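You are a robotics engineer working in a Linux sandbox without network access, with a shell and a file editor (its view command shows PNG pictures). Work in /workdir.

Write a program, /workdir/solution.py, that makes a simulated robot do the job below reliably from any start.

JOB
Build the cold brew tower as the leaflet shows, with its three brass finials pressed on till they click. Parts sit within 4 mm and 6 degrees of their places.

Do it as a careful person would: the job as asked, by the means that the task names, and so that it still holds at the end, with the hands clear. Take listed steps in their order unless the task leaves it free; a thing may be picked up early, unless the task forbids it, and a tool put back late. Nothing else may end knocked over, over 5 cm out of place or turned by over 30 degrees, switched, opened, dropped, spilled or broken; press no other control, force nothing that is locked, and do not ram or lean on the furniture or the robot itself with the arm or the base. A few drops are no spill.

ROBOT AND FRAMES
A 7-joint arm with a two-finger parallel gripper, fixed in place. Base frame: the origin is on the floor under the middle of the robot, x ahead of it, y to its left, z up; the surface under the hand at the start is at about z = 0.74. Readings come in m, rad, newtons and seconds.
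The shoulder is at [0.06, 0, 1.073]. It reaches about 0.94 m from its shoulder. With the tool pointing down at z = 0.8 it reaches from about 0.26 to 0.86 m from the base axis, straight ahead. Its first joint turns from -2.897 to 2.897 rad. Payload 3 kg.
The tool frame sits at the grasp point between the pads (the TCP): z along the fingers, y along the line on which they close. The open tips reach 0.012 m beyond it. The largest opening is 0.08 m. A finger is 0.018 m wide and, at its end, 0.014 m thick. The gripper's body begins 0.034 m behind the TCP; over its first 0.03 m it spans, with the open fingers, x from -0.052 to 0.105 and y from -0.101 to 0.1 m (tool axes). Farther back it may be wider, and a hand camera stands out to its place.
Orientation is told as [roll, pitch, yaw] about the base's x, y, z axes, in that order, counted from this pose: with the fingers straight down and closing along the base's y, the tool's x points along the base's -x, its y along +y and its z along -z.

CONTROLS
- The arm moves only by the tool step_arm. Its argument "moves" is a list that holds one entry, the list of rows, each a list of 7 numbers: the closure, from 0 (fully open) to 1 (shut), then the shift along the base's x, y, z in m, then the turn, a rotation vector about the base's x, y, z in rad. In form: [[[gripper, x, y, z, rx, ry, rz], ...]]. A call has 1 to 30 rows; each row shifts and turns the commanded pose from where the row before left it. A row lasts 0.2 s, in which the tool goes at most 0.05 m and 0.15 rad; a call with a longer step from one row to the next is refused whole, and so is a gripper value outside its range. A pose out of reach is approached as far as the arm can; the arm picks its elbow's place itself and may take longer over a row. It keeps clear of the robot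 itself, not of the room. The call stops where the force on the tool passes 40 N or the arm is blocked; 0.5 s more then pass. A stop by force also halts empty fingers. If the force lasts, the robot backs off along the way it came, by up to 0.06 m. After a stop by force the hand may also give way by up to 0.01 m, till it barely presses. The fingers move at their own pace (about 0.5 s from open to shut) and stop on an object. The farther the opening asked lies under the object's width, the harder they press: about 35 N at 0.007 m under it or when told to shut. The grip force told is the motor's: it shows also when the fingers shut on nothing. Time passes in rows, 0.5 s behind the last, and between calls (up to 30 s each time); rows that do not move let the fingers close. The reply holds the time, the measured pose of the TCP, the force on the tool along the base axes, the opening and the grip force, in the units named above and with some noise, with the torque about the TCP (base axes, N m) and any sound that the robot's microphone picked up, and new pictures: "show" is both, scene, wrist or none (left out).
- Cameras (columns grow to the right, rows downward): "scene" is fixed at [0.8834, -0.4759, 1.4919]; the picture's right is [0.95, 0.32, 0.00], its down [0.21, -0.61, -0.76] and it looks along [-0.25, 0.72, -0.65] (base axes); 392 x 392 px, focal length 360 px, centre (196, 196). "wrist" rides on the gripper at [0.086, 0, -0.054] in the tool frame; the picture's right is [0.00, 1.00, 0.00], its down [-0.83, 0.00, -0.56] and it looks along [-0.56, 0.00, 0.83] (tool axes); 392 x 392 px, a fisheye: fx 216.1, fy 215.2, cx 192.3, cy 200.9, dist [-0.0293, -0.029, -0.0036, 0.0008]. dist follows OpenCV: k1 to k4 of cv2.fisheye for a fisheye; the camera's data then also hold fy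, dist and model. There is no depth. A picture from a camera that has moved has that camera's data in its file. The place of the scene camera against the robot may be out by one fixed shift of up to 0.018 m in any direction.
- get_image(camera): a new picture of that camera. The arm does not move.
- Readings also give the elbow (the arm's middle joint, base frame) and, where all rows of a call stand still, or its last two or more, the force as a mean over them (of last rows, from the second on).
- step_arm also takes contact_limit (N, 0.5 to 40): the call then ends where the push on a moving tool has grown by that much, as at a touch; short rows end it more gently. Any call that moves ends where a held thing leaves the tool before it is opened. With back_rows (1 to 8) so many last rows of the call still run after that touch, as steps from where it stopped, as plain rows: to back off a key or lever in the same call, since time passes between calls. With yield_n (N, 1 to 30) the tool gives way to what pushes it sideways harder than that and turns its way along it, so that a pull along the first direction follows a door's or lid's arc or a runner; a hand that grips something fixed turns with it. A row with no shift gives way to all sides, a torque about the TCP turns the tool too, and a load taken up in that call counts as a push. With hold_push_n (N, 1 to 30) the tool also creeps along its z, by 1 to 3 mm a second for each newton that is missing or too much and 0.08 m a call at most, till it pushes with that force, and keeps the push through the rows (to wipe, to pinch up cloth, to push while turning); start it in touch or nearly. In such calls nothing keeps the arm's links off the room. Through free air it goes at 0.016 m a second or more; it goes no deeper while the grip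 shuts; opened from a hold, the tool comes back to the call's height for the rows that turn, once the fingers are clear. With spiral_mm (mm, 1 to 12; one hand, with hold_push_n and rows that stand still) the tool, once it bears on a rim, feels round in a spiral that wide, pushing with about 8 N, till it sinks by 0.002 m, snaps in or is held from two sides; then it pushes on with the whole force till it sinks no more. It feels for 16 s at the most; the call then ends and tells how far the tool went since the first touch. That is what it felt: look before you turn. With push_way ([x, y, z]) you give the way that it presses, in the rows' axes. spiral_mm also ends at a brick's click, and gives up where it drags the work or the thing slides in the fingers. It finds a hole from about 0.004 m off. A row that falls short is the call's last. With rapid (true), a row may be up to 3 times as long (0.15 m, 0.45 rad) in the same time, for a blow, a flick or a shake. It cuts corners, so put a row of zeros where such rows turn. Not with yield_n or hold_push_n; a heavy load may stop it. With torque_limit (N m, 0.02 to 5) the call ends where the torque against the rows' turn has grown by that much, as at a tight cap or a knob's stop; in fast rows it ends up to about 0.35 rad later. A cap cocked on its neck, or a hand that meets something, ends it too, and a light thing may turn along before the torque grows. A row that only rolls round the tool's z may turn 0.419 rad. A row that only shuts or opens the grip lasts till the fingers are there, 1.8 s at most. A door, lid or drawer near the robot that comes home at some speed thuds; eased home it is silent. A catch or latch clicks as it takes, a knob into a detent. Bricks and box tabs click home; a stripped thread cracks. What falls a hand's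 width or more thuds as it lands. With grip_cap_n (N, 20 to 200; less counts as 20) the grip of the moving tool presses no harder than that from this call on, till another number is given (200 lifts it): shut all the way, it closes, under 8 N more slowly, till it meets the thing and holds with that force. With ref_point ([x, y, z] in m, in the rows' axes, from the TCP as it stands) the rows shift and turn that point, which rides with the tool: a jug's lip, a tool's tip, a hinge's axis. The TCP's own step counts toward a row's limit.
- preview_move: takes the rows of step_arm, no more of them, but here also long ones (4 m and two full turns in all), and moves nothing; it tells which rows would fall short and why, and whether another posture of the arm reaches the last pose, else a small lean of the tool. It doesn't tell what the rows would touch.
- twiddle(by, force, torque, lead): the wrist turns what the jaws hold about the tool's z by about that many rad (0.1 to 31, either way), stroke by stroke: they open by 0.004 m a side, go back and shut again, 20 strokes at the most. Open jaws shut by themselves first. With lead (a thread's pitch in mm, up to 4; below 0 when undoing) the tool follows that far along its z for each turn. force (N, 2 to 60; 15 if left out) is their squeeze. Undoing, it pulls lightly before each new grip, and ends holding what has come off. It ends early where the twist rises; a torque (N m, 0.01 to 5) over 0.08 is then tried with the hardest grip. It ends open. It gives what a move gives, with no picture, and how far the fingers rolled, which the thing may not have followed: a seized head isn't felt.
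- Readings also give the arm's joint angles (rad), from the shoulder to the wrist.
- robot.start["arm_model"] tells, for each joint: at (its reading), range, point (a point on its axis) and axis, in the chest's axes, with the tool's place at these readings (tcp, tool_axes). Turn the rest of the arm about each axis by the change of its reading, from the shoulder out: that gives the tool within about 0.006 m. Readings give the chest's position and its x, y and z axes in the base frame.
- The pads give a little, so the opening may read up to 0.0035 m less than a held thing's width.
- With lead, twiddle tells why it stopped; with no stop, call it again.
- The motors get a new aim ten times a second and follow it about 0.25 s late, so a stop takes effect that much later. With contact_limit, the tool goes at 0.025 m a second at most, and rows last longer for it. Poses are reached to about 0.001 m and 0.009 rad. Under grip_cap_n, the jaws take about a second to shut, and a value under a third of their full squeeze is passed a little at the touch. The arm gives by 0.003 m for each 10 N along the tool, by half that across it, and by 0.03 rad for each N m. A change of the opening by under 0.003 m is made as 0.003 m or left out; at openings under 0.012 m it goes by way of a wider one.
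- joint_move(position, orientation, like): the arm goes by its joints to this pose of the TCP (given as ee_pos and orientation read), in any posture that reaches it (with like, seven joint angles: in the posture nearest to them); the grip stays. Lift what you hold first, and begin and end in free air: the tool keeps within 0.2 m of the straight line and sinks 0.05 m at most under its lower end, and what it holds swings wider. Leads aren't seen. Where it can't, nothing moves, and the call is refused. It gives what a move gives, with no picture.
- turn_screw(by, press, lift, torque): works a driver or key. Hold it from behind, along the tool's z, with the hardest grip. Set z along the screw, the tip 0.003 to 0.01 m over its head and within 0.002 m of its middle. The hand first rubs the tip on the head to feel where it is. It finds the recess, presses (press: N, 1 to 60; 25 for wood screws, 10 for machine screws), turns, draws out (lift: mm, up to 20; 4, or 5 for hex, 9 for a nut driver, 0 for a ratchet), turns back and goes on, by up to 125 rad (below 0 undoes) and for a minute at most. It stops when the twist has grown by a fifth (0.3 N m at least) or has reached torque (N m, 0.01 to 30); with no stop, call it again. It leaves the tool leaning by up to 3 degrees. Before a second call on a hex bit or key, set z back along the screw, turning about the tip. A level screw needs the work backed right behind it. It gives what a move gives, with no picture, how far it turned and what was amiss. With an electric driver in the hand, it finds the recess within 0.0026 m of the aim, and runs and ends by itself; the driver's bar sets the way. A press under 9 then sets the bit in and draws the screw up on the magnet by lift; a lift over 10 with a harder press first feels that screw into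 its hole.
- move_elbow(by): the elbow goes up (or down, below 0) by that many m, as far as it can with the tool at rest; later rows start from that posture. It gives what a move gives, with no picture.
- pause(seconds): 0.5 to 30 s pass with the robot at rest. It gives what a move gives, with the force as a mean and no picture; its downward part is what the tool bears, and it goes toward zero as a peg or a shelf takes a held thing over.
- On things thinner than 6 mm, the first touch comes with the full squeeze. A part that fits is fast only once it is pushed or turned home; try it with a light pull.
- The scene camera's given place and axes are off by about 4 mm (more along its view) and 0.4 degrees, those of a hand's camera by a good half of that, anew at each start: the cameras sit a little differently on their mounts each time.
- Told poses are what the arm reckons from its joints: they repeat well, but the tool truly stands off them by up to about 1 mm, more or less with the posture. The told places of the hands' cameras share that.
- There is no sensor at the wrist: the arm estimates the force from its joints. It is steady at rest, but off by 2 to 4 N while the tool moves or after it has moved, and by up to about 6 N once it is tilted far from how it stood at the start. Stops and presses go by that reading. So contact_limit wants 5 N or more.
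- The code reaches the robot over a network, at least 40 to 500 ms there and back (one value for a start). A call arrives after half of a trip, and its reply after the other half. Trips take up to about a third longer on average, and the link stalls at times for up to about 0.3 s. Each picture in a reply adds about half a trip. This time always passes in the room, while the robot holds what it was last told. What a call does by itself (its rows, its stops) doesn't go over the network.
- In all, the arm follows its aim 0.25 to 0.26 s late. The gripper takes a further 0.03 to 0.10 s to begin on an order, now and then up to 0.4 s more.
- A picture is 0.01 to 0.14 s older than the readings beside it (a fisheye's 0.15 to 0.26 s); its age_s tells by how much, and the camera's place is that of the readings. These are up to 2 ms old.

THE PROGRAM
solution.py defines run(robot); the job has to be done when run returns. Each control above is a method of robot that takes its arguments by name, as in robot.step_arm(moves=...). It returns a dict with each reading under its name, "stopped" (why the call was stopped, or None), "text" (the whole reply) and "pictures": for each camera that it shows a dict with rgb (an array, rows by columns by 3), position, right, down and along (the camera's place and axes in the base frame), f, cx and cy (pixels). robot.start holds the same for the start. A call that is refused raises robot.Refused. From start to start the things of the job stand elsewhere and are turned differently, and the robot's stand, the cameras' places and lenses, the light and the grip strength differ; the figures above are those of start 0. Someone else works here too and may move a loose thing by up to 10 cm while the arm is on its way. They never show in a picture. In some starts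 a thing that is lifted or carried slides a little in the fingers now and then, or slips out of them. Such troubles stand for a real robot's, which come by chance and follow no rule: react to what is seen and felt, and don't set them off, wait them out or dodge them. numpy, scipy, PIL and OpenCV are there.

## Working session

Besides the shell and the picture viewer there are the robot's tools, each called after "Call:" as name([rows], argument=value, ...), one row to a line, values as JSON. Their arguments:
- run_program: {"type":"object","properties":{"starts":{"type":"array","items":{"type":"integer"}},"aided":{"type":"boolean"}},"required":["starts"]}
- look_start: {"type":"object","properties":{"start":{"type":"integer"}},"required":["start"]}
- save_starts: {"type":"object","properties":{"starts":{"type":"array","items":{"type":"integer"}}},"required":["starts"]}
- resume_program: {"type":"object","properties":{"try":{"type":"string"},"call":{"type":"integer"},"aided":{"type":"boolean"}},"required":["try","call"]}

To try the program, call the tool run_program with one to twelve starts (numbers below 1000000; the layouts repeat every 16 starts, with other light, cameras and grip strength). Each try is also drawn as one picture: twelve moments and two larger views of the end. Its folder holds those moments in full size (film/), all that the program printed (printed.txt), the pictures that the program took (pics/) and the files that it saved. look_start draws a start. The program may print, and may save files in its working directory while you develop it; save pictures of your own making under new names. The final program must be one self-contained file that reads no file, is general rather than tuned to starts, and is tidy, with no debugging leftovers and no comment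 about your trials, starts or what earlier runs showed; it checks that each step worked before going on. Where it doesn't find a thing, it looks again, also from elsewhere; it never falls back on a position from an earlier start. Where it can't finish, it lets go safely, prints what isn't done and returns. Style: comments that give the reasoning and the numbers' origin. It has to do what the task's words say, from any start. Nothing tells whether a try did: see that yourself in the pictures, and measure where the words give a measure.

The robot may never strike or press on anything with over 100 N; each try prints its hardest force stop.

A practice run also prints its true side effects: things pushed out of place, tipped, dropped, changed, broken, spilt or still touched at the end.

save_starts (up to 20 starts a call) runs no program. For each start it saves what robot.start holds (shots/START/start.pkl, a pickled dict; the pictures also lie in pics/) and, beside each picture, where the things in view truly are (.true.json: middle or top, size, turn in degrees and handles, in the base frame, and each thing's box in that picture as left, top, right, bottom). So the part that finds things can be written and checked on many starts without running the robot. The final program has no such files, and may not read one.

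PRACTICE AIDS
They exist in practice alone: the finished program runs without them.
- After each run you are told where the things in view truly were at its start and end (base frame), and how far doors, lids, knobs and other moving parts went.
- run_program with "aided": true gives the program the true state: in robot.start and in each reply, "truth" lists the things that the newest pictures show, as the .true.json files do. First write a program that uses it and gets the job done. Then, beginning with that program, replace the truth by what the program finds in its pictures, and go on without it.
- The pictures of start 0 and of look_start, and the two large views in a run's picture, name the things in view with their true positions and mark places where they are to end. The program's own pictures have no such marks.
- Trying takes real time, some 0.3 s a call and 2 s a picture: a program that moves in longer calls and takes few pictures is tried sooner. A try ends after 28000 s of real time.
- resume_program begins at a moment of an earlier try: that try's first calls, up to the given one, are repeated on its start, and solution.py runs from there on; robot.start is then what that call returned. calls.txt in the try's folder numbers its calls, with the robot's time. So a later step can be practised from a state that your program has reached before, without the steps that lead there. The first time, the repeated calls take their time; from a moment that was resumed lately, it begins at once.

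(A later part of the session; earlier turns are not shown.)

```bash
cd /workdir && wc -l src/*.py dev/*.py
```

```text
   266 src/a_shapes.py
   239 src/b_view.py
   175 src/c_map.py
   304 src/d_room.py
    87 src/e_arm.py
   177 src/f_plan.py
   262 src/g_bench.py
   311 src/h_job.py
    55 dev/base.py
    12 dev/build.py
    11 dev/calall.py
    26 dev/col.py
   105 dev/devlog.py
    44 dev/dims.py
    45 dev/dims2.py
    20 dev/e1.py
    22 dev/fits.py
    34 dev/fk.py
    59 dev/geo.py
    28 dev/ld.py
    14 dev/mont.py
    25 dev/null.py
    21 dev/orth.py
    15 dev/stats.py
    12 dev/t1.py
    16 dev/t10.py
     8 dev/t10s.py
    12 dev/t11.py
    25 dev/t2.py
    13 dev/t3.py
    11 dev/t4.py
    30 dev/t5.py
     8 dev/t6.py
    14 dev/t7.py
    26 dev/t8.py
    23 dev/t9.py
    12 dev/topview.py
  2567 total
```

```bash
cd /workdir && cat src/a_shapes.py
```

```text
"""Build the cold brew tower in the order of the leaflet.

The wrist camera maps the table and is calibrated on the round base.  Every
part then goes through the same cycle: look, grip, measure it in the hand,
measure its seat, lower it under a force guard, check the depth, let go and
look again.  Lengths are in metres, angles in radians, all in the base frame.
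"""
from dataclasses import dataclass, replace
from functools import cached_property

import cv2
import numpy as np
from scipy.optimize import least_squares
from scipy.spatial.transform import Rotation

TABLE = 0.74                             # height of the table top
SHOULDER = np.array([0.06, 0.0, 1.073])
UP = np.array([0.0, 0.0, 1.0])
THIRDS = np.arange(3) * 2 * np.pi / 3    # the tower has three-fold symmetry


class Trouble(Exception):
    """A step did not work; the text says what was seen or felt."""


def turn(yaw=0.0, pitch=0.0):
    """Rotation by pitch about y, then by yaw about z."""
    c, s, cp, sp = np.cos(yaw), np.sin(yaw), np.cos(pitch), np.sin(pitch)
    return np.array([[c * cp, -s, c * sp], [s * cp, c, s * sp], [-sp, 0, cp]])


def heading(angle):
    angle = np.asarray(angle, float)
    return np.stack([np.cos(angle), np.sin(angle), 0 * angle], -1)


def wrap(angle, period=2 * np.pi):
    return (angle + period / 2) % period - period / 2


def polar(point):
    """Distance and azimuth of a point from the shoulder's upright axis."""
    dx, dy = point[0] - SHOULDER[0], point[1] - SHOULDER[1]
    return np.hypot(dx, dy), np.arctan2(dy, dx)


def apart(a, b):
    return np.hypot(a[0] - b[0], a[1] - b[1])


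# --------------------------------------------------------------------------
# The kit.  Sizes are measured from close wrist pictures of each part and from
# the jaws' opening on it.  A part's frame has its origin under its middle.
# --------------------------------------------------------------------------

SPACING = 0.0015    # between outline points: about 3 px at working distance
PITCH = 0.068       # radius of the circle on which the three posts stand
PIN = 0.0049        # radius of pins, tenons and the valve needle
POST = 0.0094       # radius of a post's wooden body


def ring(r, z, x=0.0, y=0.0):
    """Points and tangents of a level circle."""
    angles = np.linspace(0, 2 * np.pi, int(np.clip(2 * np.pi * r / SPACING, 16, 140)), False)
    return heading(angles) * r + [x, y, z], heading(angles + np.pi / 2)


def segment(a, b):
    a, b = np.array(a, float), np.array(b, float)
    length = np.linalg.norm(b - a)
    count = int(np.clip(length / SPACING, 3, 40))
    along = (np.arange(count)[:, None] + 0.5) / count
    return a + along * (b - a), np.tile((b - a) / length, (count, 1))


@dataclass
class Shape:
    """What a kind of part looks like, what room it takes and how it is held."""
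    height: float
    solid: list          # upright cylinders (x, y, r, bottom, top)
    edges: list = ()     # sharp edges, as (points, tangents)
    walls: list = ()     # cylinders (x, y, r, bottom, top) seen by their sides
    domes: list = ()     # half balls (x, y, r, z of the middle)
    width: float = 0.0   # between the pads
    tips: float = 0.0    # height of the fingertips over the part's foot
    clear: bool = False  # glass hides nothing behind it
    lies: float = None   # its lean when it lies on its side; flat parts do not

    @property
    def overlap(self):
        """How far the fingers reach down it, and so how far it can slide and still be held."""
        return self.height - self.tips

    def outline(self, eye):
        """Points and tangents of all edges and silhouettes seen from eye."""
        curves = list(self.edges)
        for x, y, r, bottom, top in self.walls:
            toward = np.arctan2(eye[1] - y, eye[0] - x)
            if apart(eye, (x, y)) > 1.3 * r:
                aside = np.arccos(r / apart(eye, (x, y)))
                for side in heading([toward - aside, toward + aside]) * r + [x, y, 0]:
                    curves.append(segment(side + bottom * UP, side + top * UP))
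        for x, y, r, z in self.domes:
            sight = eye - [x, y, z]
            distance = np.linalg.norm(sight)
            axes = np.linalg.svd(sight[None])[2][[1, 2, 0]]
            points, tangents = ring(r * np.sqrt(1 - (r / distance) ** 2), 0)
            points = points @ axes + sight * (r / distance) ** 2
            upper = points[:, 2] > 0
            curves.append((points[upper] + [x, y, z], tangents[upper] @ axes))
        return np.vstack([c[0] for c in curves]), np.vstack([c[1] for c in curves])


def post_shape(tenon, sleeve, shoulder, top):
    """A wooden body with a tenon or a brass sleeve below and a chamfered pin on top."""
    walls = [(0, 0, POST, tenon, shoulder), (0, 0, PIN, shoulder, top - 0.0015)]
    rings = {(POST, tenon), (POST, sleeve), (POST, shoulder), (PIN, shoulder), (PIN, top - 0.0015), (0.0034, top)}
    if tenon:
        walls.append((0, 0, PIN, 0.001, tenon))
        rings.add((PIN, 0.001))
    return Shape(top, walls + [(0, 0, 0.0034, 0, top)], [ring(*size) for size in sorted(rings)], walls,
                 width=2 * POST, tips=shoulder - 0.018, lies=np.pi / 2)


def lid_shape(r, hole):
    """A flange of 9 mm on a plug; the fingertips stay just over the flange's edge."""
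    flange = (0, 0, r, 0.007, 0.016)
    edges = [ring(r, 0.016), ring(r, 0.007), ring(hole, 0.016), ring(r - 0.004, 0), ring(hole, 0)]
    return Shape(0.016, [flange, (0, 0, r - 0.004, 0, 0.007)], edges, [flange], width=2 * r, tips=0.0075)


def glass_shape(r, height, band, foot):
    """A glass with walls of 3 mm and a coloured band, maybe on a narrower foot."""
    return Shape(height, [(0, 0, r, foot, height), (0, 0, 0.022, 0, foot)],
                 [ring(r, band - 0.0022), ring(r, band + 0.0022), ring(r, height), ring(r - 0.003, height)],
                 [(0, 0, r, foot, height)], width=2 * r, tips=max(height - 0.038, foot + 0.005), clear=True, lies=np.pi / 2)


def shelf_shape():
    """A ring with three arms 30 mm wide, each with a hole for a pin."""
    top, outer, half = 0.012, 0.0405, 0.015
    edges, solid = [ring(0.0235, top)], [(0, 0, outer, 0, top)]
    rim, rim_tangents = ring(outer, top)
    bare = np.abs(wrap(np.arctan2(rim[:, 1], rim[:, 0]), THIRDS[1])) > 0.45
    edges.append((rim[bare], rim_tangents[bare]))
    for way, across in zip(heading(THIRDS), heading(THIRDS + np.pi / 2)):
        end, end_tangents = ring(half, top, *way[:2] * (PITCH - 0.0006))
        beyond = end @ way > PITCH
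        edges += [ring(0.006, top, *way[:2] * PITCH), (end[beyond], end_tangents[beyond])]
        for side in (-half * across + top * UP, half * across + top * UP):
            edges.append(segment(side + outer * way, side + PITCH * way))
        solid += [(*way[:2] * r, half, 0, top) for r in (0.043, 0.055, PITCH)]
    return Shape(top, solid, edges, width=2 * half, tips=0.002)


# Places in the rack's frame: walnut posts and needle in one row at 50 mm,
# beech posts in a second row between them.  z is each part's foot.
RACK_PLACES = ([("walnut post", (x, 0.025, 0.008)) for x in (0.025, -0.025, -0.075)]
               + [("beech post", (x, -0.025, 0.024)) for x in (0.05, 0.0, -0.05)]
               + [("needle", (0.075, 0.025, 0.006))])
RACK_CORNERS = np.array([[x * 0.1, y * 0.05, 0.024] for x, y in ((1, 1), (-1, 1), (-1, -1), (1, -1))])

SHAPES = {
    "base": Shape(0.026, [(0, 0, 0.09, 0.004, 0.026)],
                  [ring(0.09, 0.026), ring(0.09, 0.004), ring(0.03, 0.026)]
                  + [ring(0.0052, 0.026, *way[:2] * PITCH) for way in heading(THIRDS)]),
    "rack": Shape(0.024, [(x, y, 0.03, 0, 0.024) for x in (-0.08, -0.04, 0, 0.04, 0.08)
                          for y in (-0.028, 0.028)],
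                  [segment(RACK_CORNERS[i - 1], RACK_CORNERS[i]) for i in range(4)]),
    "walnut post": post_shape(0.016, 0.016, 0.136, 0.162),
    "beech post": post_shape(0.0, 0.015, 0.100, 0.122),
    "needle": Shape(0.105, [(0, 0, PIN, 0.0023, 0.105), (0, 0, 0.003, 0, 0.105)], [ring(PIN, 0.105), ring(PIN, 0.0023)],
                    [(0, 0, PIN, 0.0023, 0.105)], width=2 * PIN, tips=0.075, lies=np.pi / 2),
    "coaster": Shape(0.016, [(0, 0, 0.0289, 0, 0.016)],
                     [ring(0.0289, 0.016), ring(0.026, 0.016), ring(0.0289, 0.0013)],
                     [(0, 0, 0.0289, 0.001, 0.016)], width=0.058, tips=0.006),
    "carafe": glass_shape(0.025, 0.072, 0.058, 0.0),
    "grounds glass": glass_shape(0.027, 0.056, 0.046, 0.02),
    "water glass": glass_shape(0.029, 0.075, 0.065, 0.02),
    "white lid": lid_shape(0.025, 0.0079),
    "red lid": lid_shape(0.027, 0.0064),
    "blue lid": lid_shape(0.029, 0.0064),
    "filter": Shape(0.080, [(0, 0, 0.0185, 0, 0.0048), (0, 0, 0.004, 0, 0.080)],
                    [ring(0.0185, 0.0048), ring(0.004, 0.0048), ring(0.0038, 0.080)], [(0, 0, 0.004, 0.005, 0.079)],
                    width=0.008, tips=0.056, lies=1.76),
    "finial": Shape(0.024, [(0, 0, 0.0098, 0, 0.012), (0, 0, 0.0067, 0, 0.0205), (0, 0, 0.002, 0, 0.023)],
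                    [ring(0.0098, 0.0013)], [(0, 0, 0.0098, 0.001, 0.012)], [(0, 0, 0.0095, 0.0138)],
                    width=0.0196, tips=0.002, lies=np.pi / 2),
    "shelf": shelf_shape(),
    "leaflet": Shape(0.26, [(0, 0, 0, 0, 0)]),
}
PERIODS = {"base": THIRDS[1], "shelf": THIRDS[1], "rack": np.pi, "leaflet": 2 * np.pi}    # all else is round


@dataclass(eq=False)
class Part:
    """One thing on the table and where it is believed to be."""
    kind: str
    at: np.ndarray
    axes: np.ndarray
    built: bool = False     # it is a part of the tower
    racked: bool = False    # it stands in the rack
    shape: Shape = None

    def __post_init__(self):
        self.shape = self.shape or SHAPES[self.kind]

    @property
    def yaw(self):
        return np.arctan2(-self.axes[0, 1], self.axes[1, 1])

    @property
    def lean(self):
        return np.arccos(np.clip(self.axes[2, 2], -1, 1))

    @property
    def lying(self):
        return 0.2 < self.lean < np.pi - 0.2

    @property
    def flipped(self):
        return self.lean >= np.pi - 0.2

    @property
    def middle(self):
        return self.point([0, 0, self.shape.height / 2])

    def point(self, local):
        return self.at + np.asarray(local, float) @ self.axes.T

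    def cylinders(self):
        """The room it takes, as upright cylinders (x, y, r, bottom, top) in the base frame."""
        if self.lying:    # a chain of them along its axis
            chain = np.array([(x, y, z, r) for x, y, r, bottom, top in self.shape.solid
                              for z in np.linspace(bottom, top, 2 + int((top - bottom) / max(r, 0.008)))])
            middles, radii = self.point(chain[:, :3]), chain[:, 3]
            return np.c_[middles[:, :2], radii, middles[:, 2] - radii, middles[:, 2] + radii]
        solid = np.array(self.shape.solid, float)
        middles = self.point(np.c_[solid[:, :2], solid[:, 3:].mean(1)])
        half = (solid[:, 4] - solid[:, 3]) / 2
        return np.c_[middles[:, :2], solid[:, 2], middles[:, 2] - half, middles[:, 2] + half]


def resting(kind, middle, yaw=0.0, lean=0.0, floor=TABLE):
    """A part that rests on a level floor, with its top leaning toward yaw."""
    part = Part(kind, np.zeros(3), turn(yaw, lean))
    _, _, r, bottom, top = np.array(part.shape.solid, float).T
    lowest = (np.minimum(bottom * np.cos(lean), top * np.cos(lean)) - r * np.sin(lean)).min()
    part.at = np.r_[middle[:2] - part.middle[:2], floor - (lowest if lean else 0)]
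    return part


def cylinders_of(parts):
    return np.vstack([part.cylinders() for part in parts] + [np.zeros((0, 5))])


def as_one(group):
    """Upright parts that move together, as one part in the place of the first."""
    first, whole = group[0], Shape(0.0, [], [], [], [])
    for part in (part for part in group if not part.shape.clear):
        at, axes = (part.at - first.at) @ first.axes, first.axes.T @ part.axes
        whole.edges += [(at + points @ axes.T, tangents @ axes.T) for points, tangents in part.shape.edges]
        for all_of_them, own in ((whole.solid, part.shape.solid), (whole.walls, part.shape.walls)):
            all_of_them += [(*(at + axes @ [x, y, 0])[:2], r, at[2] + bottom, at[2] + top) for x, y, r, bottom, top in own]
    whole.height = max(cylinder[4] for cylinder in whole.solid)
    return replace(first, shape=whole)
```

```bash
cd /workdir && cat src/b_view.py
```

```text
# --------------------------------------------------------------------------
# Pictures, and fitting the outline of a part to their edges.
# --------------------------------------------------------------------------

FINGERS_DOWN = np.diag([-1.0, 1.0, -1.0])    # tool axes at orientation [0, 0, 0]


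def tool_axes(reply):
    return Rotation.from_euler("xyz", reply["orientation"]).as_matrix() @ FINGERS_DOWN


def box_corners(x, y, z):
    return np.array([[a, b, c] for a in x for b in y for c in z])


class View:
    """A picture with its camera.  mount corrects the told camera: a shift and a
    turn in the camera's own axes, and a relative change of the focal length."""

    def __init__(self, reply, camera, mount):
        self.picture = picture = reply["pictures"][camera]
        left, _, right = np.linalg.svd([picture["right"], picture["down"], picture["along"]])
        self.told_axes = left @ right
        self.rgb = np.asarray(picture["rgb"], np.float32)
        smooth = cv2.GaussianBlur(self.rgb, (0, 0), 1.0)
        self.slopes = [cv2.Sobel(smooth, cv2.CV_32F, dx, 1 - dx, ksize=1) for dx in (1, 0)]
        self.remount(mount)
        rows, columns = np.indices(self.rgb.shape[:2])
        self.free = np.ones(rows.shape, np.uint8)
        self.free[:3] = self.free[-3:] = self.free[:, :3] = self.free[:, -3:] = 0
        if camera == "wrist":
            self.mask_hand(reply, columns - picture["cx"], rows - picture["cy"])

    def remount(self, mount):
        self.eye = self.picture["position"] + mount[:3] @ self.told_axes
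        self.axes = Rotation.from_rotvec(mount[3:6]).as_matrix() @ self.told_axes
        self.focal = (1 + mount[6]) * np.array([self.picture["f"], self.picture.get("fy", self.picture["f"])])

    def mask_hand(self, reply, du, dv):
        """Blank the lens's black rim, the gripper's body and the two fingers."""
        self.free[(np.hypot(du, dv) > 210) | (dv > 144 - 0.0022 * du ** 2)] = 0
        inner = reply["opening"] / 2
        for side in (-1, 1):
            pad = box_corners((-0.011, 0.011), (inner, inner + 0.018), (-0.010, 0.014))
            root = box_corners((-0.013, 0.013), (inner + 0.002, inner + 0.034), (-0.036,))
            corners = np.vstack([pad, root]) * [1, side, 1] @ tool_axes(reply).T + reply["ee_pos"]
            cv2.fillConvexPoly(self.free, cv2.convexHull(self.project(corners).round().astype(np.int32)), 0)

    def project(self, points):
        local = (points - self.eye) @ self.axes.T
        off = np.hypot(local[..., 0], local[..., 1]) + 1e-12
        angle = np.minimum(np.arctan2(off, local[..., 2]), 1.5)
        if self.picture.get("model") == "fisheye":
            radius = angle * np.polyval([*self.picture["dist"][::-1], 1], angle ** 2)
        else:
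            radius = np.tan(angle)
        centre = [self.picture["cx"], self.picture["cy"]]
        return centre + self.focal * local[..., :2] * (radius / off)[..., None]

    def shows(self, uv):
        return sample(self.free, uv, cv2.INTER_NEAREST) > 0

    def evidence(self, uv, normal):
        """Near 1 where the colour steps across the outline; near 0 on grain, which
        makes steps of under 4 levels, and on edges that run another way."""
        right, down = (sample(slope, uv) for slope in self.slopes)
        across = ((right * normal[..., :1] + down * normal[..., 1:]) ** 2).sum(-1)
        along = (right ** 2 + down ** 2).sum(-1) - across
        return across / (across + 4 * along + 4.0 ** 2)

    def edge_near(self, uv, normal, reach):
        """Offset along each normal to the best colour step, and its strength."""
        steps = np.arange(-reach - 1, reach + 1.01, 0.5)
        line = uv[:, None] + steps[:, None] * normal[:, None]
        tangent = normal[:, None, ::-1] * [1, -1]
        profile = np.mean([sample(self.rgb, line + k * tangent) for k in (-2, -1, 0, 1, 2)], 0)
        slope = np.linalg.norm(profile[:, 2:] - profile[:, :-2], axis=2)
        before, here, after = slope[:, :-2], slope[:, 1:-1], slope[:, 2:]
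        peaks = here * (here >= before) * (here >= after)
        best = np.arange(len(uv)), (peaks * np.exp(-0.5 * (steps[2:-2] / reach) ** 2)).argmax(1)
        bend = np.minimum(before - 2 * here + after, -1e-6)[best]
        refine = np.clip(0.25 * (before - after)[best] / bend, -0.5, 0.5)
        return steps[2:-2][best[1]] + refine, peaks[best]


def sample(image, uv, how=cv2.INTER_LINEAR):
    """The image's values at pixel positions given as one or two axes of points."""
    grid = np.asarray(uv, np.float32)
    values = cv2.remap(image, grid if grid.ndim == 3 else grid[None], None, how)
    return values if grid.ndim == 3 else values[0]


def hidden(points, eye, cylinders):
    """Which points lie behind one of the upright cylinders, seen from eye."""
    x, y, r, bottom, top = cylinders.T[:, :, None]
    way = eye - points
    # The stretch of each sight line that runs at the cylinder's height, kept
    # 0.3 mm inside it so that a cylinder does not hide its own outline.
    rise = np.where(np.abs(way[:, 2]) < 1e-6, 1e-6, way[:, 2])
    ends = (np.stack([bottom + 3e-4, top - 3e-4]) - points[:, 2]) / rise
    first, last = np.maximum(ends.min(0), 0), np.minimum(ends.max(0), 1)
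    dx, dy = points[:, 0] - x, points[:, 1] - y
    nearest = np.clip(-(dx * way[:, 0] + dy * way[:, 1]) / (way[:, 0] ** 2 + way[:, 1] ** 2 + 1e-12), first, last)
    return ((first < last) & (np.hypot(dx + nearest * way[:, 0], dy + nearest * way[:, 1]) < r - 3e-4)).any(0)


def visible_outline(view, part, others):
    """Outline points of the part that the view shows, in the part's frame, and
    their normals in the picture."""
    eye = (view.eye - part.at) @ part.axes
    points, tangents = part.shape.outline(eye)
    uv = view.project(part.point(points))
    along = view.project(part.point(points + 1e-4 * tangents)) - uv
    normals = along[:, ::-1] * [1, -1] / (np.linalg.norm(along, axis=1, keepdims=True) + 1e-12)
    seen = view.shows(uv)
    seen &= ~hidden(part.point(points), view.eye, cylinders_of(o for o in others if not o.shape.clear))
    if not part.shape.clear:
        seen &= ~hidden(points, eye, np.array(part.shape.solid, float))
    return points[seen], normals[seen]


def nudged(part, change, frame, pivot):
    """The part shifted and turned about pivot; change is told in frame's axes."""
    rotation = Rotation.from_rotvec(frame @ change[3:6]).as_matrix()
    return replace(part, at=pivot + rotation @ (part.at - pivot) + frame @ change[:3], axes=rotation @ part.axes)


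def fit_edges(views, others, apply, start, spread, reaches):
    """Robust Gauss-Newton fit of an outline to the edges of some views.

    apply(values) gives the part for the unknowns; spread is how far each may
    be from zero.  Returns the values and the share of the outline that lies
    on an edge."""
    values, free = np.array(start, float), np.flatnonzero(spread)
    support = 0.0
    for reach in reaches:
        part, found = apply(values), []
        for view in views:
            points, normals = visible_outline(view, part, others)
            if len(points):
                uv = view.project(part.point(points))
                offset, strength = view.edge_near(uv, normals, reach)
                found.append((view, points, normals, uv + offset[:, None] * normals, strength))
        if sum(len(f[1]) for f in found) < 12:
            return values, 0.0

        def misses(trial):
            moved = apply(trial)
            return np.concatenate([((view.project(moved.point(points)) - edge) * normals).sum(1)
                                   for view, points, normals, edge, _ in found])

        strength = np.concatenate([f[4] for f in found])
        trust = strength ** 2 / (strength ** 2 + 6.0 ** 2)    # grain alone makes steps of about 3 levels
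        miss = misses(values)
        slopes = np.stack([(misses(values + 1e-5 * np.eye(len(values))[i]) - miss) / 1e-5 for i in free], 1)
        step = np.zeros(len(free))
        for _ in range(6):
            weight = trust / (1 + ((miss + slopes @ step) / (0.2 * reach)) ** 2)
            normal = slopes.T @ (slopes * weight[:, None]) + np.diag(spread[free] ** -2)
            step = -np.linalg.solve(normal, slopes.T @ (weight * miss) + values[free] / spread[free] ** 2)
        values[free] += step
        evidence = np.concatenate([view.evidence(edge, normals) for view, _, normals, edge, _ in found])
        support = np.mean((np.abs(miss + slopes @ step) < 0.8) * evidence)
    return values, support


def measure(views, part, others, spread, search=(), frame=np.eye(3), pivot=None):
    """Find the part near where it is believed to be.

    spread holds the likely errors of its shift and turn in frame's axes (0 for
    none); search lists (index, values) to be tried in all combinations first.
    Returns the corrected part and the share of its outline that was found."""
    pivot = part.at if pivot is None else pivot
    starts = [np.zeros(6)]
    if search:
        cells = np.indices([len(values) for _, values in search]).reshape(len(search), -1).T
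        grid = np.zeros((len(cells), 6))
        for column, (index, values) in enumerate(search):
            grid[:, index] = values[cells[:, column]]
        rotations = Rotation.from_rotvec(grid[:, 3:] @ frame.T).as_matrix().transpose(0, 2, 1)
        shifts = pivot + grid[:, None, :3] @ frame.T
        score = np.zeros(len(grid))
        for view in views:
            points, normals = visible_outline(view, part, others)
            for some in np.array_split(np.arange(len(grid)), 1 + len(grid) // 2000) if len(points) else ():
                placed = (part.point(points) - pivot) @ rotations[some] + shifts[some]
                score[some] += view.evidence(view.project(placed), normals).sum(1)
        # Rings lie close together, so the three best distinct placings all get a fit.
        for _ in range(3):
            best = score.argmax()
            starts.append(grid[best])
            score[np.abs(cells - cells[best]).max(1) <= 1] = -1
    fits = [fit_edges(views, others, lambda v: nudged(part, v, frame, pivot), start, np.array(spread, float),
                      (3, 2, 2, 1.5, 1.5)) for start in starts]
    # A fit from the believed place wins a near tie.
    values, support = fits[np.argmax([fit[1] + 0.04 * (number == 0) for number, fit in enumerate(fits)])]
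    return nudged(part, values, frame, pivot), support


def in_sight(view, part, others):
    """The share of the part's outline that the view should show."""
    whole = part.shape.outline((view.eye - part.at) @ part.axes)[0]
    return len(visible_outline(view, part, others)[0]) / len(whole)


def span(reach, step):
    return np.arange(-reach, reach + step / 2, step)


def calibrate(views, base, others, mount, doubt):
    """Fit the wrist camera's mount and the base's place to views of the base;
    mount is the best guess so far, and doubt scales how far it may be out.
    Returns the mount, the base and the share of its outline that was found."""
    base = resting("base", base.at, base.yaw)

    def apply(values):
        for view in views:
            view.remount(mount + values[6:])
        return nudged(base, values, np.eye(3), base.at)

    # Each view is first matched on its own, as the mount may be off by 1 cm.
    marks = np.vstack([heading(THIRDS) * PITCH, heading(THIRDS + np.pi) * PITCH]) + 0.026 * UP
    search = [(0, span(0.016, 0.002)), (1, span(0.016, 0.002)), (5, span(0.08, 0.04))]
    pixels = []
    for view in views:
        found, _ = measure([view], base, others, (0.01, 0.01, 0.005, 0, 0, 0.1), search)
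        pixels.append(view.project(found.point(marks)))
    # The camera sits some 3 mm and 0.3 degrees off its told place.
    spread = np.r_[0.01, 0.01, 1e-6, 1e-6, 1e-6, 0.1, doubt * np.array([0.003] * 3 + [0.005] * 3 + [0.002])]

    def misses(scaled):
        points = apply(scaled * spread).point(marks)
        return np.r_[np.ravel([view.project(points) - uv for view, uv in zip(views, pixels)]), 0.2 * scaled]

    start = least_squares(misses, np.zeros(13), loss="soft_l1", f_scale=0.5).x * spread
    values, support = fit_edges(views, others, apply, start, spread, (2, 2, 1.5, 1.5))
    return mount + values[6:], apply(values), support
```

```bash
cd /workdir && cat src/c_map.py src/e_arm.py
```

```text
# --------------------------------------------------------------------------
# Finding things on the table, to within a few millimetres.
# --------------------------------------------------------------------------

CELL = 0.002
LEAFLET_HALF = 0.21    # the leaflet is an A3 sheet that leans back by 30 degrees

# Bigger and plainer things come first, as each find blanks out its place.
LOOSE_KINDS = ["shelf", "shelf", "red lid", "blue lid", "coaster", "white lid", "grounds glass",
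               "water glass", "filter", "finial", "finial", "finial", "carafe"]


def ramp(value, low, high):
    return np.clip((value - low) / (high - low), 0, 1)


def tints(rgb):
    """Warmth (red over blue), greenness and lightness as logarithms, so that
    light and colour cast only add a constant to them."""
    red, green, blue = np.moveaxis(np.log(rgb + 6), -1, 0)
    return np.stack([red - blue, green - (red + blue) / 2, (red + green + blue) / 3], -1)


def mean_over(image, inside, reach):
    """Mean of the image over a figure round each cell; inside(x, y) draws it."""
    kernel = inside(*np.meshgrid(*[span(CELL * np.ceil(reach / CELL), CELL)] * 2)).astype(np.float32)
    return cv2.filter2D(image.astype(np.float32), -1, kernel / kernel.sum())


def ring_mean(image, inner, outer):
    return mean_over(image, lambda x, y: (np.hypot(x, y) >= inner) & (np.hypot(x, y) <= outer), outer)


def box_mean(image, yaw, xs, ys):
    def inside(x, y):
        along, across = x * np.cos(yaw) + y * np.sin(yaw), y * np.cos(yaw) - x * np.sin(yaw)
        return (along >= xs[0]) & (along <= xs[1]) & (across >= ys[0]) & (across <= ys[1])
    return mean_over(image, inside, np.hypot(np.abs(xs).max(), np.abs(ys).max()))


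class TableMap:
    """Views laid over each other as seen from straight above.  What is at the
    chosen height comes out sharp; colours are told against the table's."""

    def __init__(self, views, middle, reach):
        x, y = np.meshgrid(middle[0] + span(reach, CELL), middle[1] + span(reach, CELL))
        self.cells = np.stack([x, y, np.full_like(x, TABLE)], -1)
        self.views = [(view, self.against_table(view)) for view in views]
        self.layers = {}

    @staticmethod
    def against_table(view):
        """The table is the one large bluish surface under the camera."""
        colours = tints(view.rgb)
        under = np.stack(np.meshgrid(span(0.6, 0.01), span(0.6, 0.01), [0.0]), -1)[:, :, 0]
        uv = view.project(under * (view.eye[2] - TABLE + 0.1) / 0.4 + [*view.eye[:2], TABLE])
        seen = sample(colours, uv)[view.shows(uv)]
        cool = np.percentile(seen[:, 0], 10)
        return colours - np.median(seen[np.abs(seen[:, 0] - cool) < 0.1], 0)

    def layer(self, height):
        """Warmth, greenness and lightness on a level plane; near views count most."""
        if height not in self.layers:
            total, weights = np.zeros(self.cells.shape, np.float32), np.zeros(self.cells.shape[:2], np.float32)
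            for view, colours in self.views:
                reach = 2.5 * (view.eye[2] - TABLE)
                near = np.ix_(np.abs(self.cells[:, 0, 1] - view.eye[1]) < reach,
                              np.abs(self.cells[0, :, 0] - view.eye[0]) < reach)
                points = self.cells[near] + height * UP
                if points.size:
                    uv = view.project(points)
                    weight = view.shows(uv) * (0.3 / np.linalg.norm(points - view.eye, axis=-1)) ** 4
                    total[near] += weight[..., None] * sample(colours, uv)
                    weights[near] += weight
            unseen = weights == 0
            total[unseen], weights[unseen] = (0.3, 0, -2), 1    # nothing in the kit is this dark
            self.layers[height] = np.moveaxis(total / weights[..., None], -1, 0)
        return self.layers[height]

    def bare(self, height=0.0):
        warm, green, light = self.layer(height)
        return ramp(np.abs(warm), 0.18, 0.09) * ramp(light, -1.2, -0.9)

    def walnut(self, height):
        warm, green, light = self.layer(height)
        return ramp(warm, 0.22, 0.4) * ramp(green, 0.0, -0.025) * ramp(green, -0.2, -0.13) * ramp(light, 0.2, 0.0)

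    def band(self, signal, r):
        """How much a thin circle stands out on both sides, all the way round."""
        stands_out = []
        for middle in np.arange(8) * np.pi / 4:
            inner, on, outer = (
                mean_over(signal, lambda x, y: (np.abs(np.hypot(x, y) - radius) < 0.0014)
                          & (np.abs(wrap(np.arctan2(y, x) - middle)) < np.pi / 8), r + 0.006)
                for radius in (r - 0.0045, r, r + 0.0045))
            stands_out.append(on - np.maximum(inner, outer))
        return np.sort(stands_out, 0)[1:-1].mean(0)

    def score(self, kind, yaw):
        """How well the kind fits at each cell: about 1 on it, about 0 elsewhere.
        The limits lie between the table's colour and that of the material."""
        if kind == "base":
            return ring_mean(self.walnut(0.026), 0, 0.085) - ring_mean(self.walnut(0.026), 0.1, 0.115)
        if kind == "shelf":
            wood = self.walnut(0.012)
            arms = np.min([box_mean(wood, yaw + third, (0.04, 0.078), (-0.012, 0.012)) for third in THIRDS], 0)
            gaps = np.mean([box_mean(wood, yaw + third, (-0.075, -0.05), (-0.02, 0.02)) for third in THIRDS], 0)
            return (arms + ring_mean(wood, 0.026, 0.038)) / 2 - (gaps + ring_mean(wood, 0, 0.014)) / 2
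        if kind == "rack":
            warm, green, _ = self.layer(0.024)
            wood = ramp(warm, 0.4, 0.65) * ramp(green, -0.05, -0.01)
            return 2 * box_mean(wood, yaw, (-0.1, 0.1), (-0.05, 0.05)) - 1.6 * box_mean(wood, yaw, (-0.115, 0.115), (-0.065, 0.065))
        if kind == "leaflet":    # the middle of its foot line, with yaw pointing into it
            warm, _, light = self.layer(0.0)
            paper = ramp(warm, 0.1, 0.2) * ramp(light, -0.05, 0.15)
            return (box_mean(paper, yaw, (0, 0.03), (-LEAFLET_HALF, LEAFLET_HALF))
                    * box_mean(self.bare(), yaw, (-0.02, 0), (-LEAFLET_HALF, LEAFLET_HALF)))
        shape = SHAPES[kind]
        r = shape.solid[0][2]
        if shape.clear:
            warm, green, _ = self.layer(round(np.mean([edge[0][0, 2] for edge in shape.edges[:2]]), 3))
            signal = {"carafe": 40 * warm, "grounds glass": 10 * warm - 20 * green,
                      "water glass": -20 * warm - 20 * green}[kind]
            green = self.layer(0.03)[1]    # the glass itself is a little greener than the table
            tint = ramp(ring_mean(green, 0, r) - np.minimum(ring_mean(green, r + 0.01, r + 0.025), 0.01), -0.004, 0.012)
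            return (self.band(signal, r) * (0.2 + 0.8 * tint if kind == "carafe" else 1)
                    * ramp(ring_mean(self.bare(), 0, 0.05), 0.15, 0.45))
        if shape.height > 0.1:    # only on its axis is a post wood or brass at every height
            slices = [ramp(self.layer(height)[0], 0.2, 0.4) for height in (0.025, 0.06, 0.095)]
            return (np.min([ring_mean(cut, 0, 0.7 * r) for cut in slices], 0)
                    - np.min([ring_mean(cut, r + 0.005, r + 0.012) for cut in slices], 0))
        height = {"filter": 0.004, "finial": 0.012}.get(kind, 0.016)
        warm, green, light = self.layer(height)
        pale = ramp(warm, 0.08, 0.15) * ramp(warm, 0.5, 0.35)
        material = {"red lid": ramp(warm, 0.3, 0.6) * ramp(green, -0.12, -0.2),
                    "blue lid": ramp(warm, -0.15, -0.3),
                    "coaster": ramp(warm, 0.5, 0.68) * ramp(green, -0.05, -0.015),
                    "white lid": pale * ramp(light, 0.1, 0.35),
                    "filter": pale * ramp(light, -0.5, -0.25),
                    "finial": ramp(warm, 0.35, 0.65) * ramp(green, -0.01, 0.04)}[kind]
        hole = 0.009 if kind.endswith("lid") else 0
        return (ring_mean(material, hole, r - 0.001) - ring_mean(material, r + 0.004, r + 0.012)) \
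            * ramp(ring_mean(self.bare(), r + 0.01, r + 0.03), 0.1, 0.3)

    def inland(self):
        """Distance from each cell to the table's edge; negative off the table."""
        bare = cv2.morphologyEx((self.bare() > 0.5).astype(np.uint8), cv2.MORPH_OPEN, np.ones((9, 9), np.uint8))
        patches = cv2.findContours(bare, cv2.RETR_EXTERNAL, cv2.CHAIN_APPROX_SIMPLE)[0]
        top = np.zeros_like(bare)
        cv2.fillConvexPoly(top, cv2.convexHull(max(patches, key=cv2.contourArea)), 1)
        return CELL * (cv2.distanceTransform(top, cv2.DIST_L2, 5) - cv2.distanceTransform(1 - top, cv2.DIST_L2, 5))

    def room(self, cylinders):
        """Distance from each cell to the nearest of the cylinders."""
        room = np.full(self.cells.shape[:2], 1.0)
        for x, y, r, _, _ in cylinders:
            room = np.minimum(room, np.hypot(self.cells[..., 0] - x, self.cells[..., 1] - y) - r)
        return room

    def find(self, kind, others):
        """The best place for the kind that is not taken by others, and its score."""
        period = {"shelf": THIRDS[1], "rack": np.pi, "leaflet": 2 * np.pi}.get(kind, 0.1)
        radius = SHAPES[kind].solid[0][2] if kind in SHAPES else 0
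        allowed = self.room(cylinders_of(others)) > radius - 0.005

        def best_at(yaw):
            score = self.score(kind, yaw) * allowed
            return score.max(), yaw, self.cells.reshape(-1, 3)[score.argmax()]

        best = max(map(best_at, np.arange(0, period, 0.2)), key=lambda b: b[0])
        if period > 0.1:
            best = max(map(best_at, best[1] + span(0.09, 0.03)), key=lambda b: b[0])
        return standing(kind, best[2], best[1]), best[0]


# --------------------------------------------------------------------------
# The arm.
# --------------------------------------------------------------------------

FULL_OPENING = 0.08
TOUCH = 6.0    # N; the force reading wanders by up to 4 N while the arm moves


class Arm:
    """Turns poses into rows.  Rows count from the commanded pose, so that is
    kept here; after a stop it is wherever the tool has come to rest."""

    def __init__(self, robot):
        self.robot = robot
        self.closure = float(np.clip(1 - robot.start["opening"] / FULL_OPENING, 0, 1))
        self.clicks = 0
        self.adopt(robot.start)

    def adopt(self, reply):
        self.reply = reply
        self.aim_tcp, self.aim_axes = self.tcp, self.axes

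    @property
    def tcp(self):
        return np.array(self.reply["ee_pos"], float)

    @property
    def axes(self):
        return tool_axes(self.reply)

    @property
    def opening(self):
        return self.reply["opening"]

    @property
    def pose(self):
        """The commanded pose."""
        across, fingers = self.aim_axes[:, 1], self.aim_axes[:, 2]
        yaw = np.arctan2(-across[0], across[1])
        return Pose(self.aim_tcp, yaw, np.arctan2(-fingers @ heading(yaw), -fingers[2]))

    def rows_to(self, pose, step):
        shift = pose.tcp - self.aim_tcp
        rotation = Rotation.from_matrix(pose.axes @ self.aim_axes.T).as_rotvec()
        count = int(np.ceil(max(np.linalg.norm(shift) / step, np.linalg.norm(rotation) / 0.12, 1)))
        self.aim_tcp, self.aim_axes = pose.tcp, pose.axes
        return [[self.closure, *shift / count, *rotation / count]] * count

    def move(self, poses=(), step=0.03, rest=0, show=None, **guard):
        """Go through the poses, then stand for rest rows.  Returns why the move
        was stopped, or None."""
        rows = [row for pose in poses for row in self.rows_to(pose, step)] + [[self.closure] + [0] * 6] * rest
        while rows:
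            batch, rows = np.array(rows[:30], float).tolist(), rows[30:]
            extra = {"show": show} if show and not rows else {}
            self.reply = self.robot.step_arm(moves=[batch], **extra, **guard)
            DEV.call(self, batch, guard)  #dev
            self.clicks += any(sound in str(self.reply.get("heard")) for sound in ("click", "snap"))
            if self.reply["stopped"]:
                self.adopt(self.reply)
                return self.reply["stopped"]
        # Free poses are reached to 1 mm and 0.009 rad; more means that a push has shifted the count.
        if np.linalg.norm(self.tcp - self.aim_tcp) > 0.0013 or np.linalg.norm(self.axes - self.aim_axes) > 0.018:
            self.adopt(self.reply)
        return None

    def jaws(self, opening, **options):
        self.closure = float(np.clip(1 - opening / FULL_OPENING, 0, 1))
        return self.move(rest=3, **options)

    def straighten(self):
        """The elbow drifts aside as the hand goes round, which costs reach and
        swings the forearm.  Bring it back to its highest; the tool keeps its pose."""
        pose, angles = self.pose, np.array(self.reply["joint angles"])
        wrist, elbow = pose.links[:2]
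        if np.linalg.norm(self.reply["elbow"] - elbow) < 0.025 or not pose.possible():
            return
        angles[[0, 2, 4, 5, 6]] = polar(wrist)[1], 0.0, *pose.wrist_angles
        before = np.linalg.norm(self.reply["elbow"] - elbow)  #dev
        try:
            self.adopt(self.robot.joint_move(position=pose.tcp.tolist(), orientation=[0.0, float(pose.pitch), float(pose.yaw)],
                                             like=angles.tolist()))
        except self.robot.Refused:
            self.adopt(self.robot.move_elbow(by=0.15))
            DEV.note("  !! joint_move refused")  #dev
        DEV.note("elbow", before, np.linalg.norm(self.reply["elbow"] - elbow), np.array(self.reply["joint angles"]) - angles, (self.tcp - pose.tcp) * 1e3, self.reply["stopped"])  #dev
```

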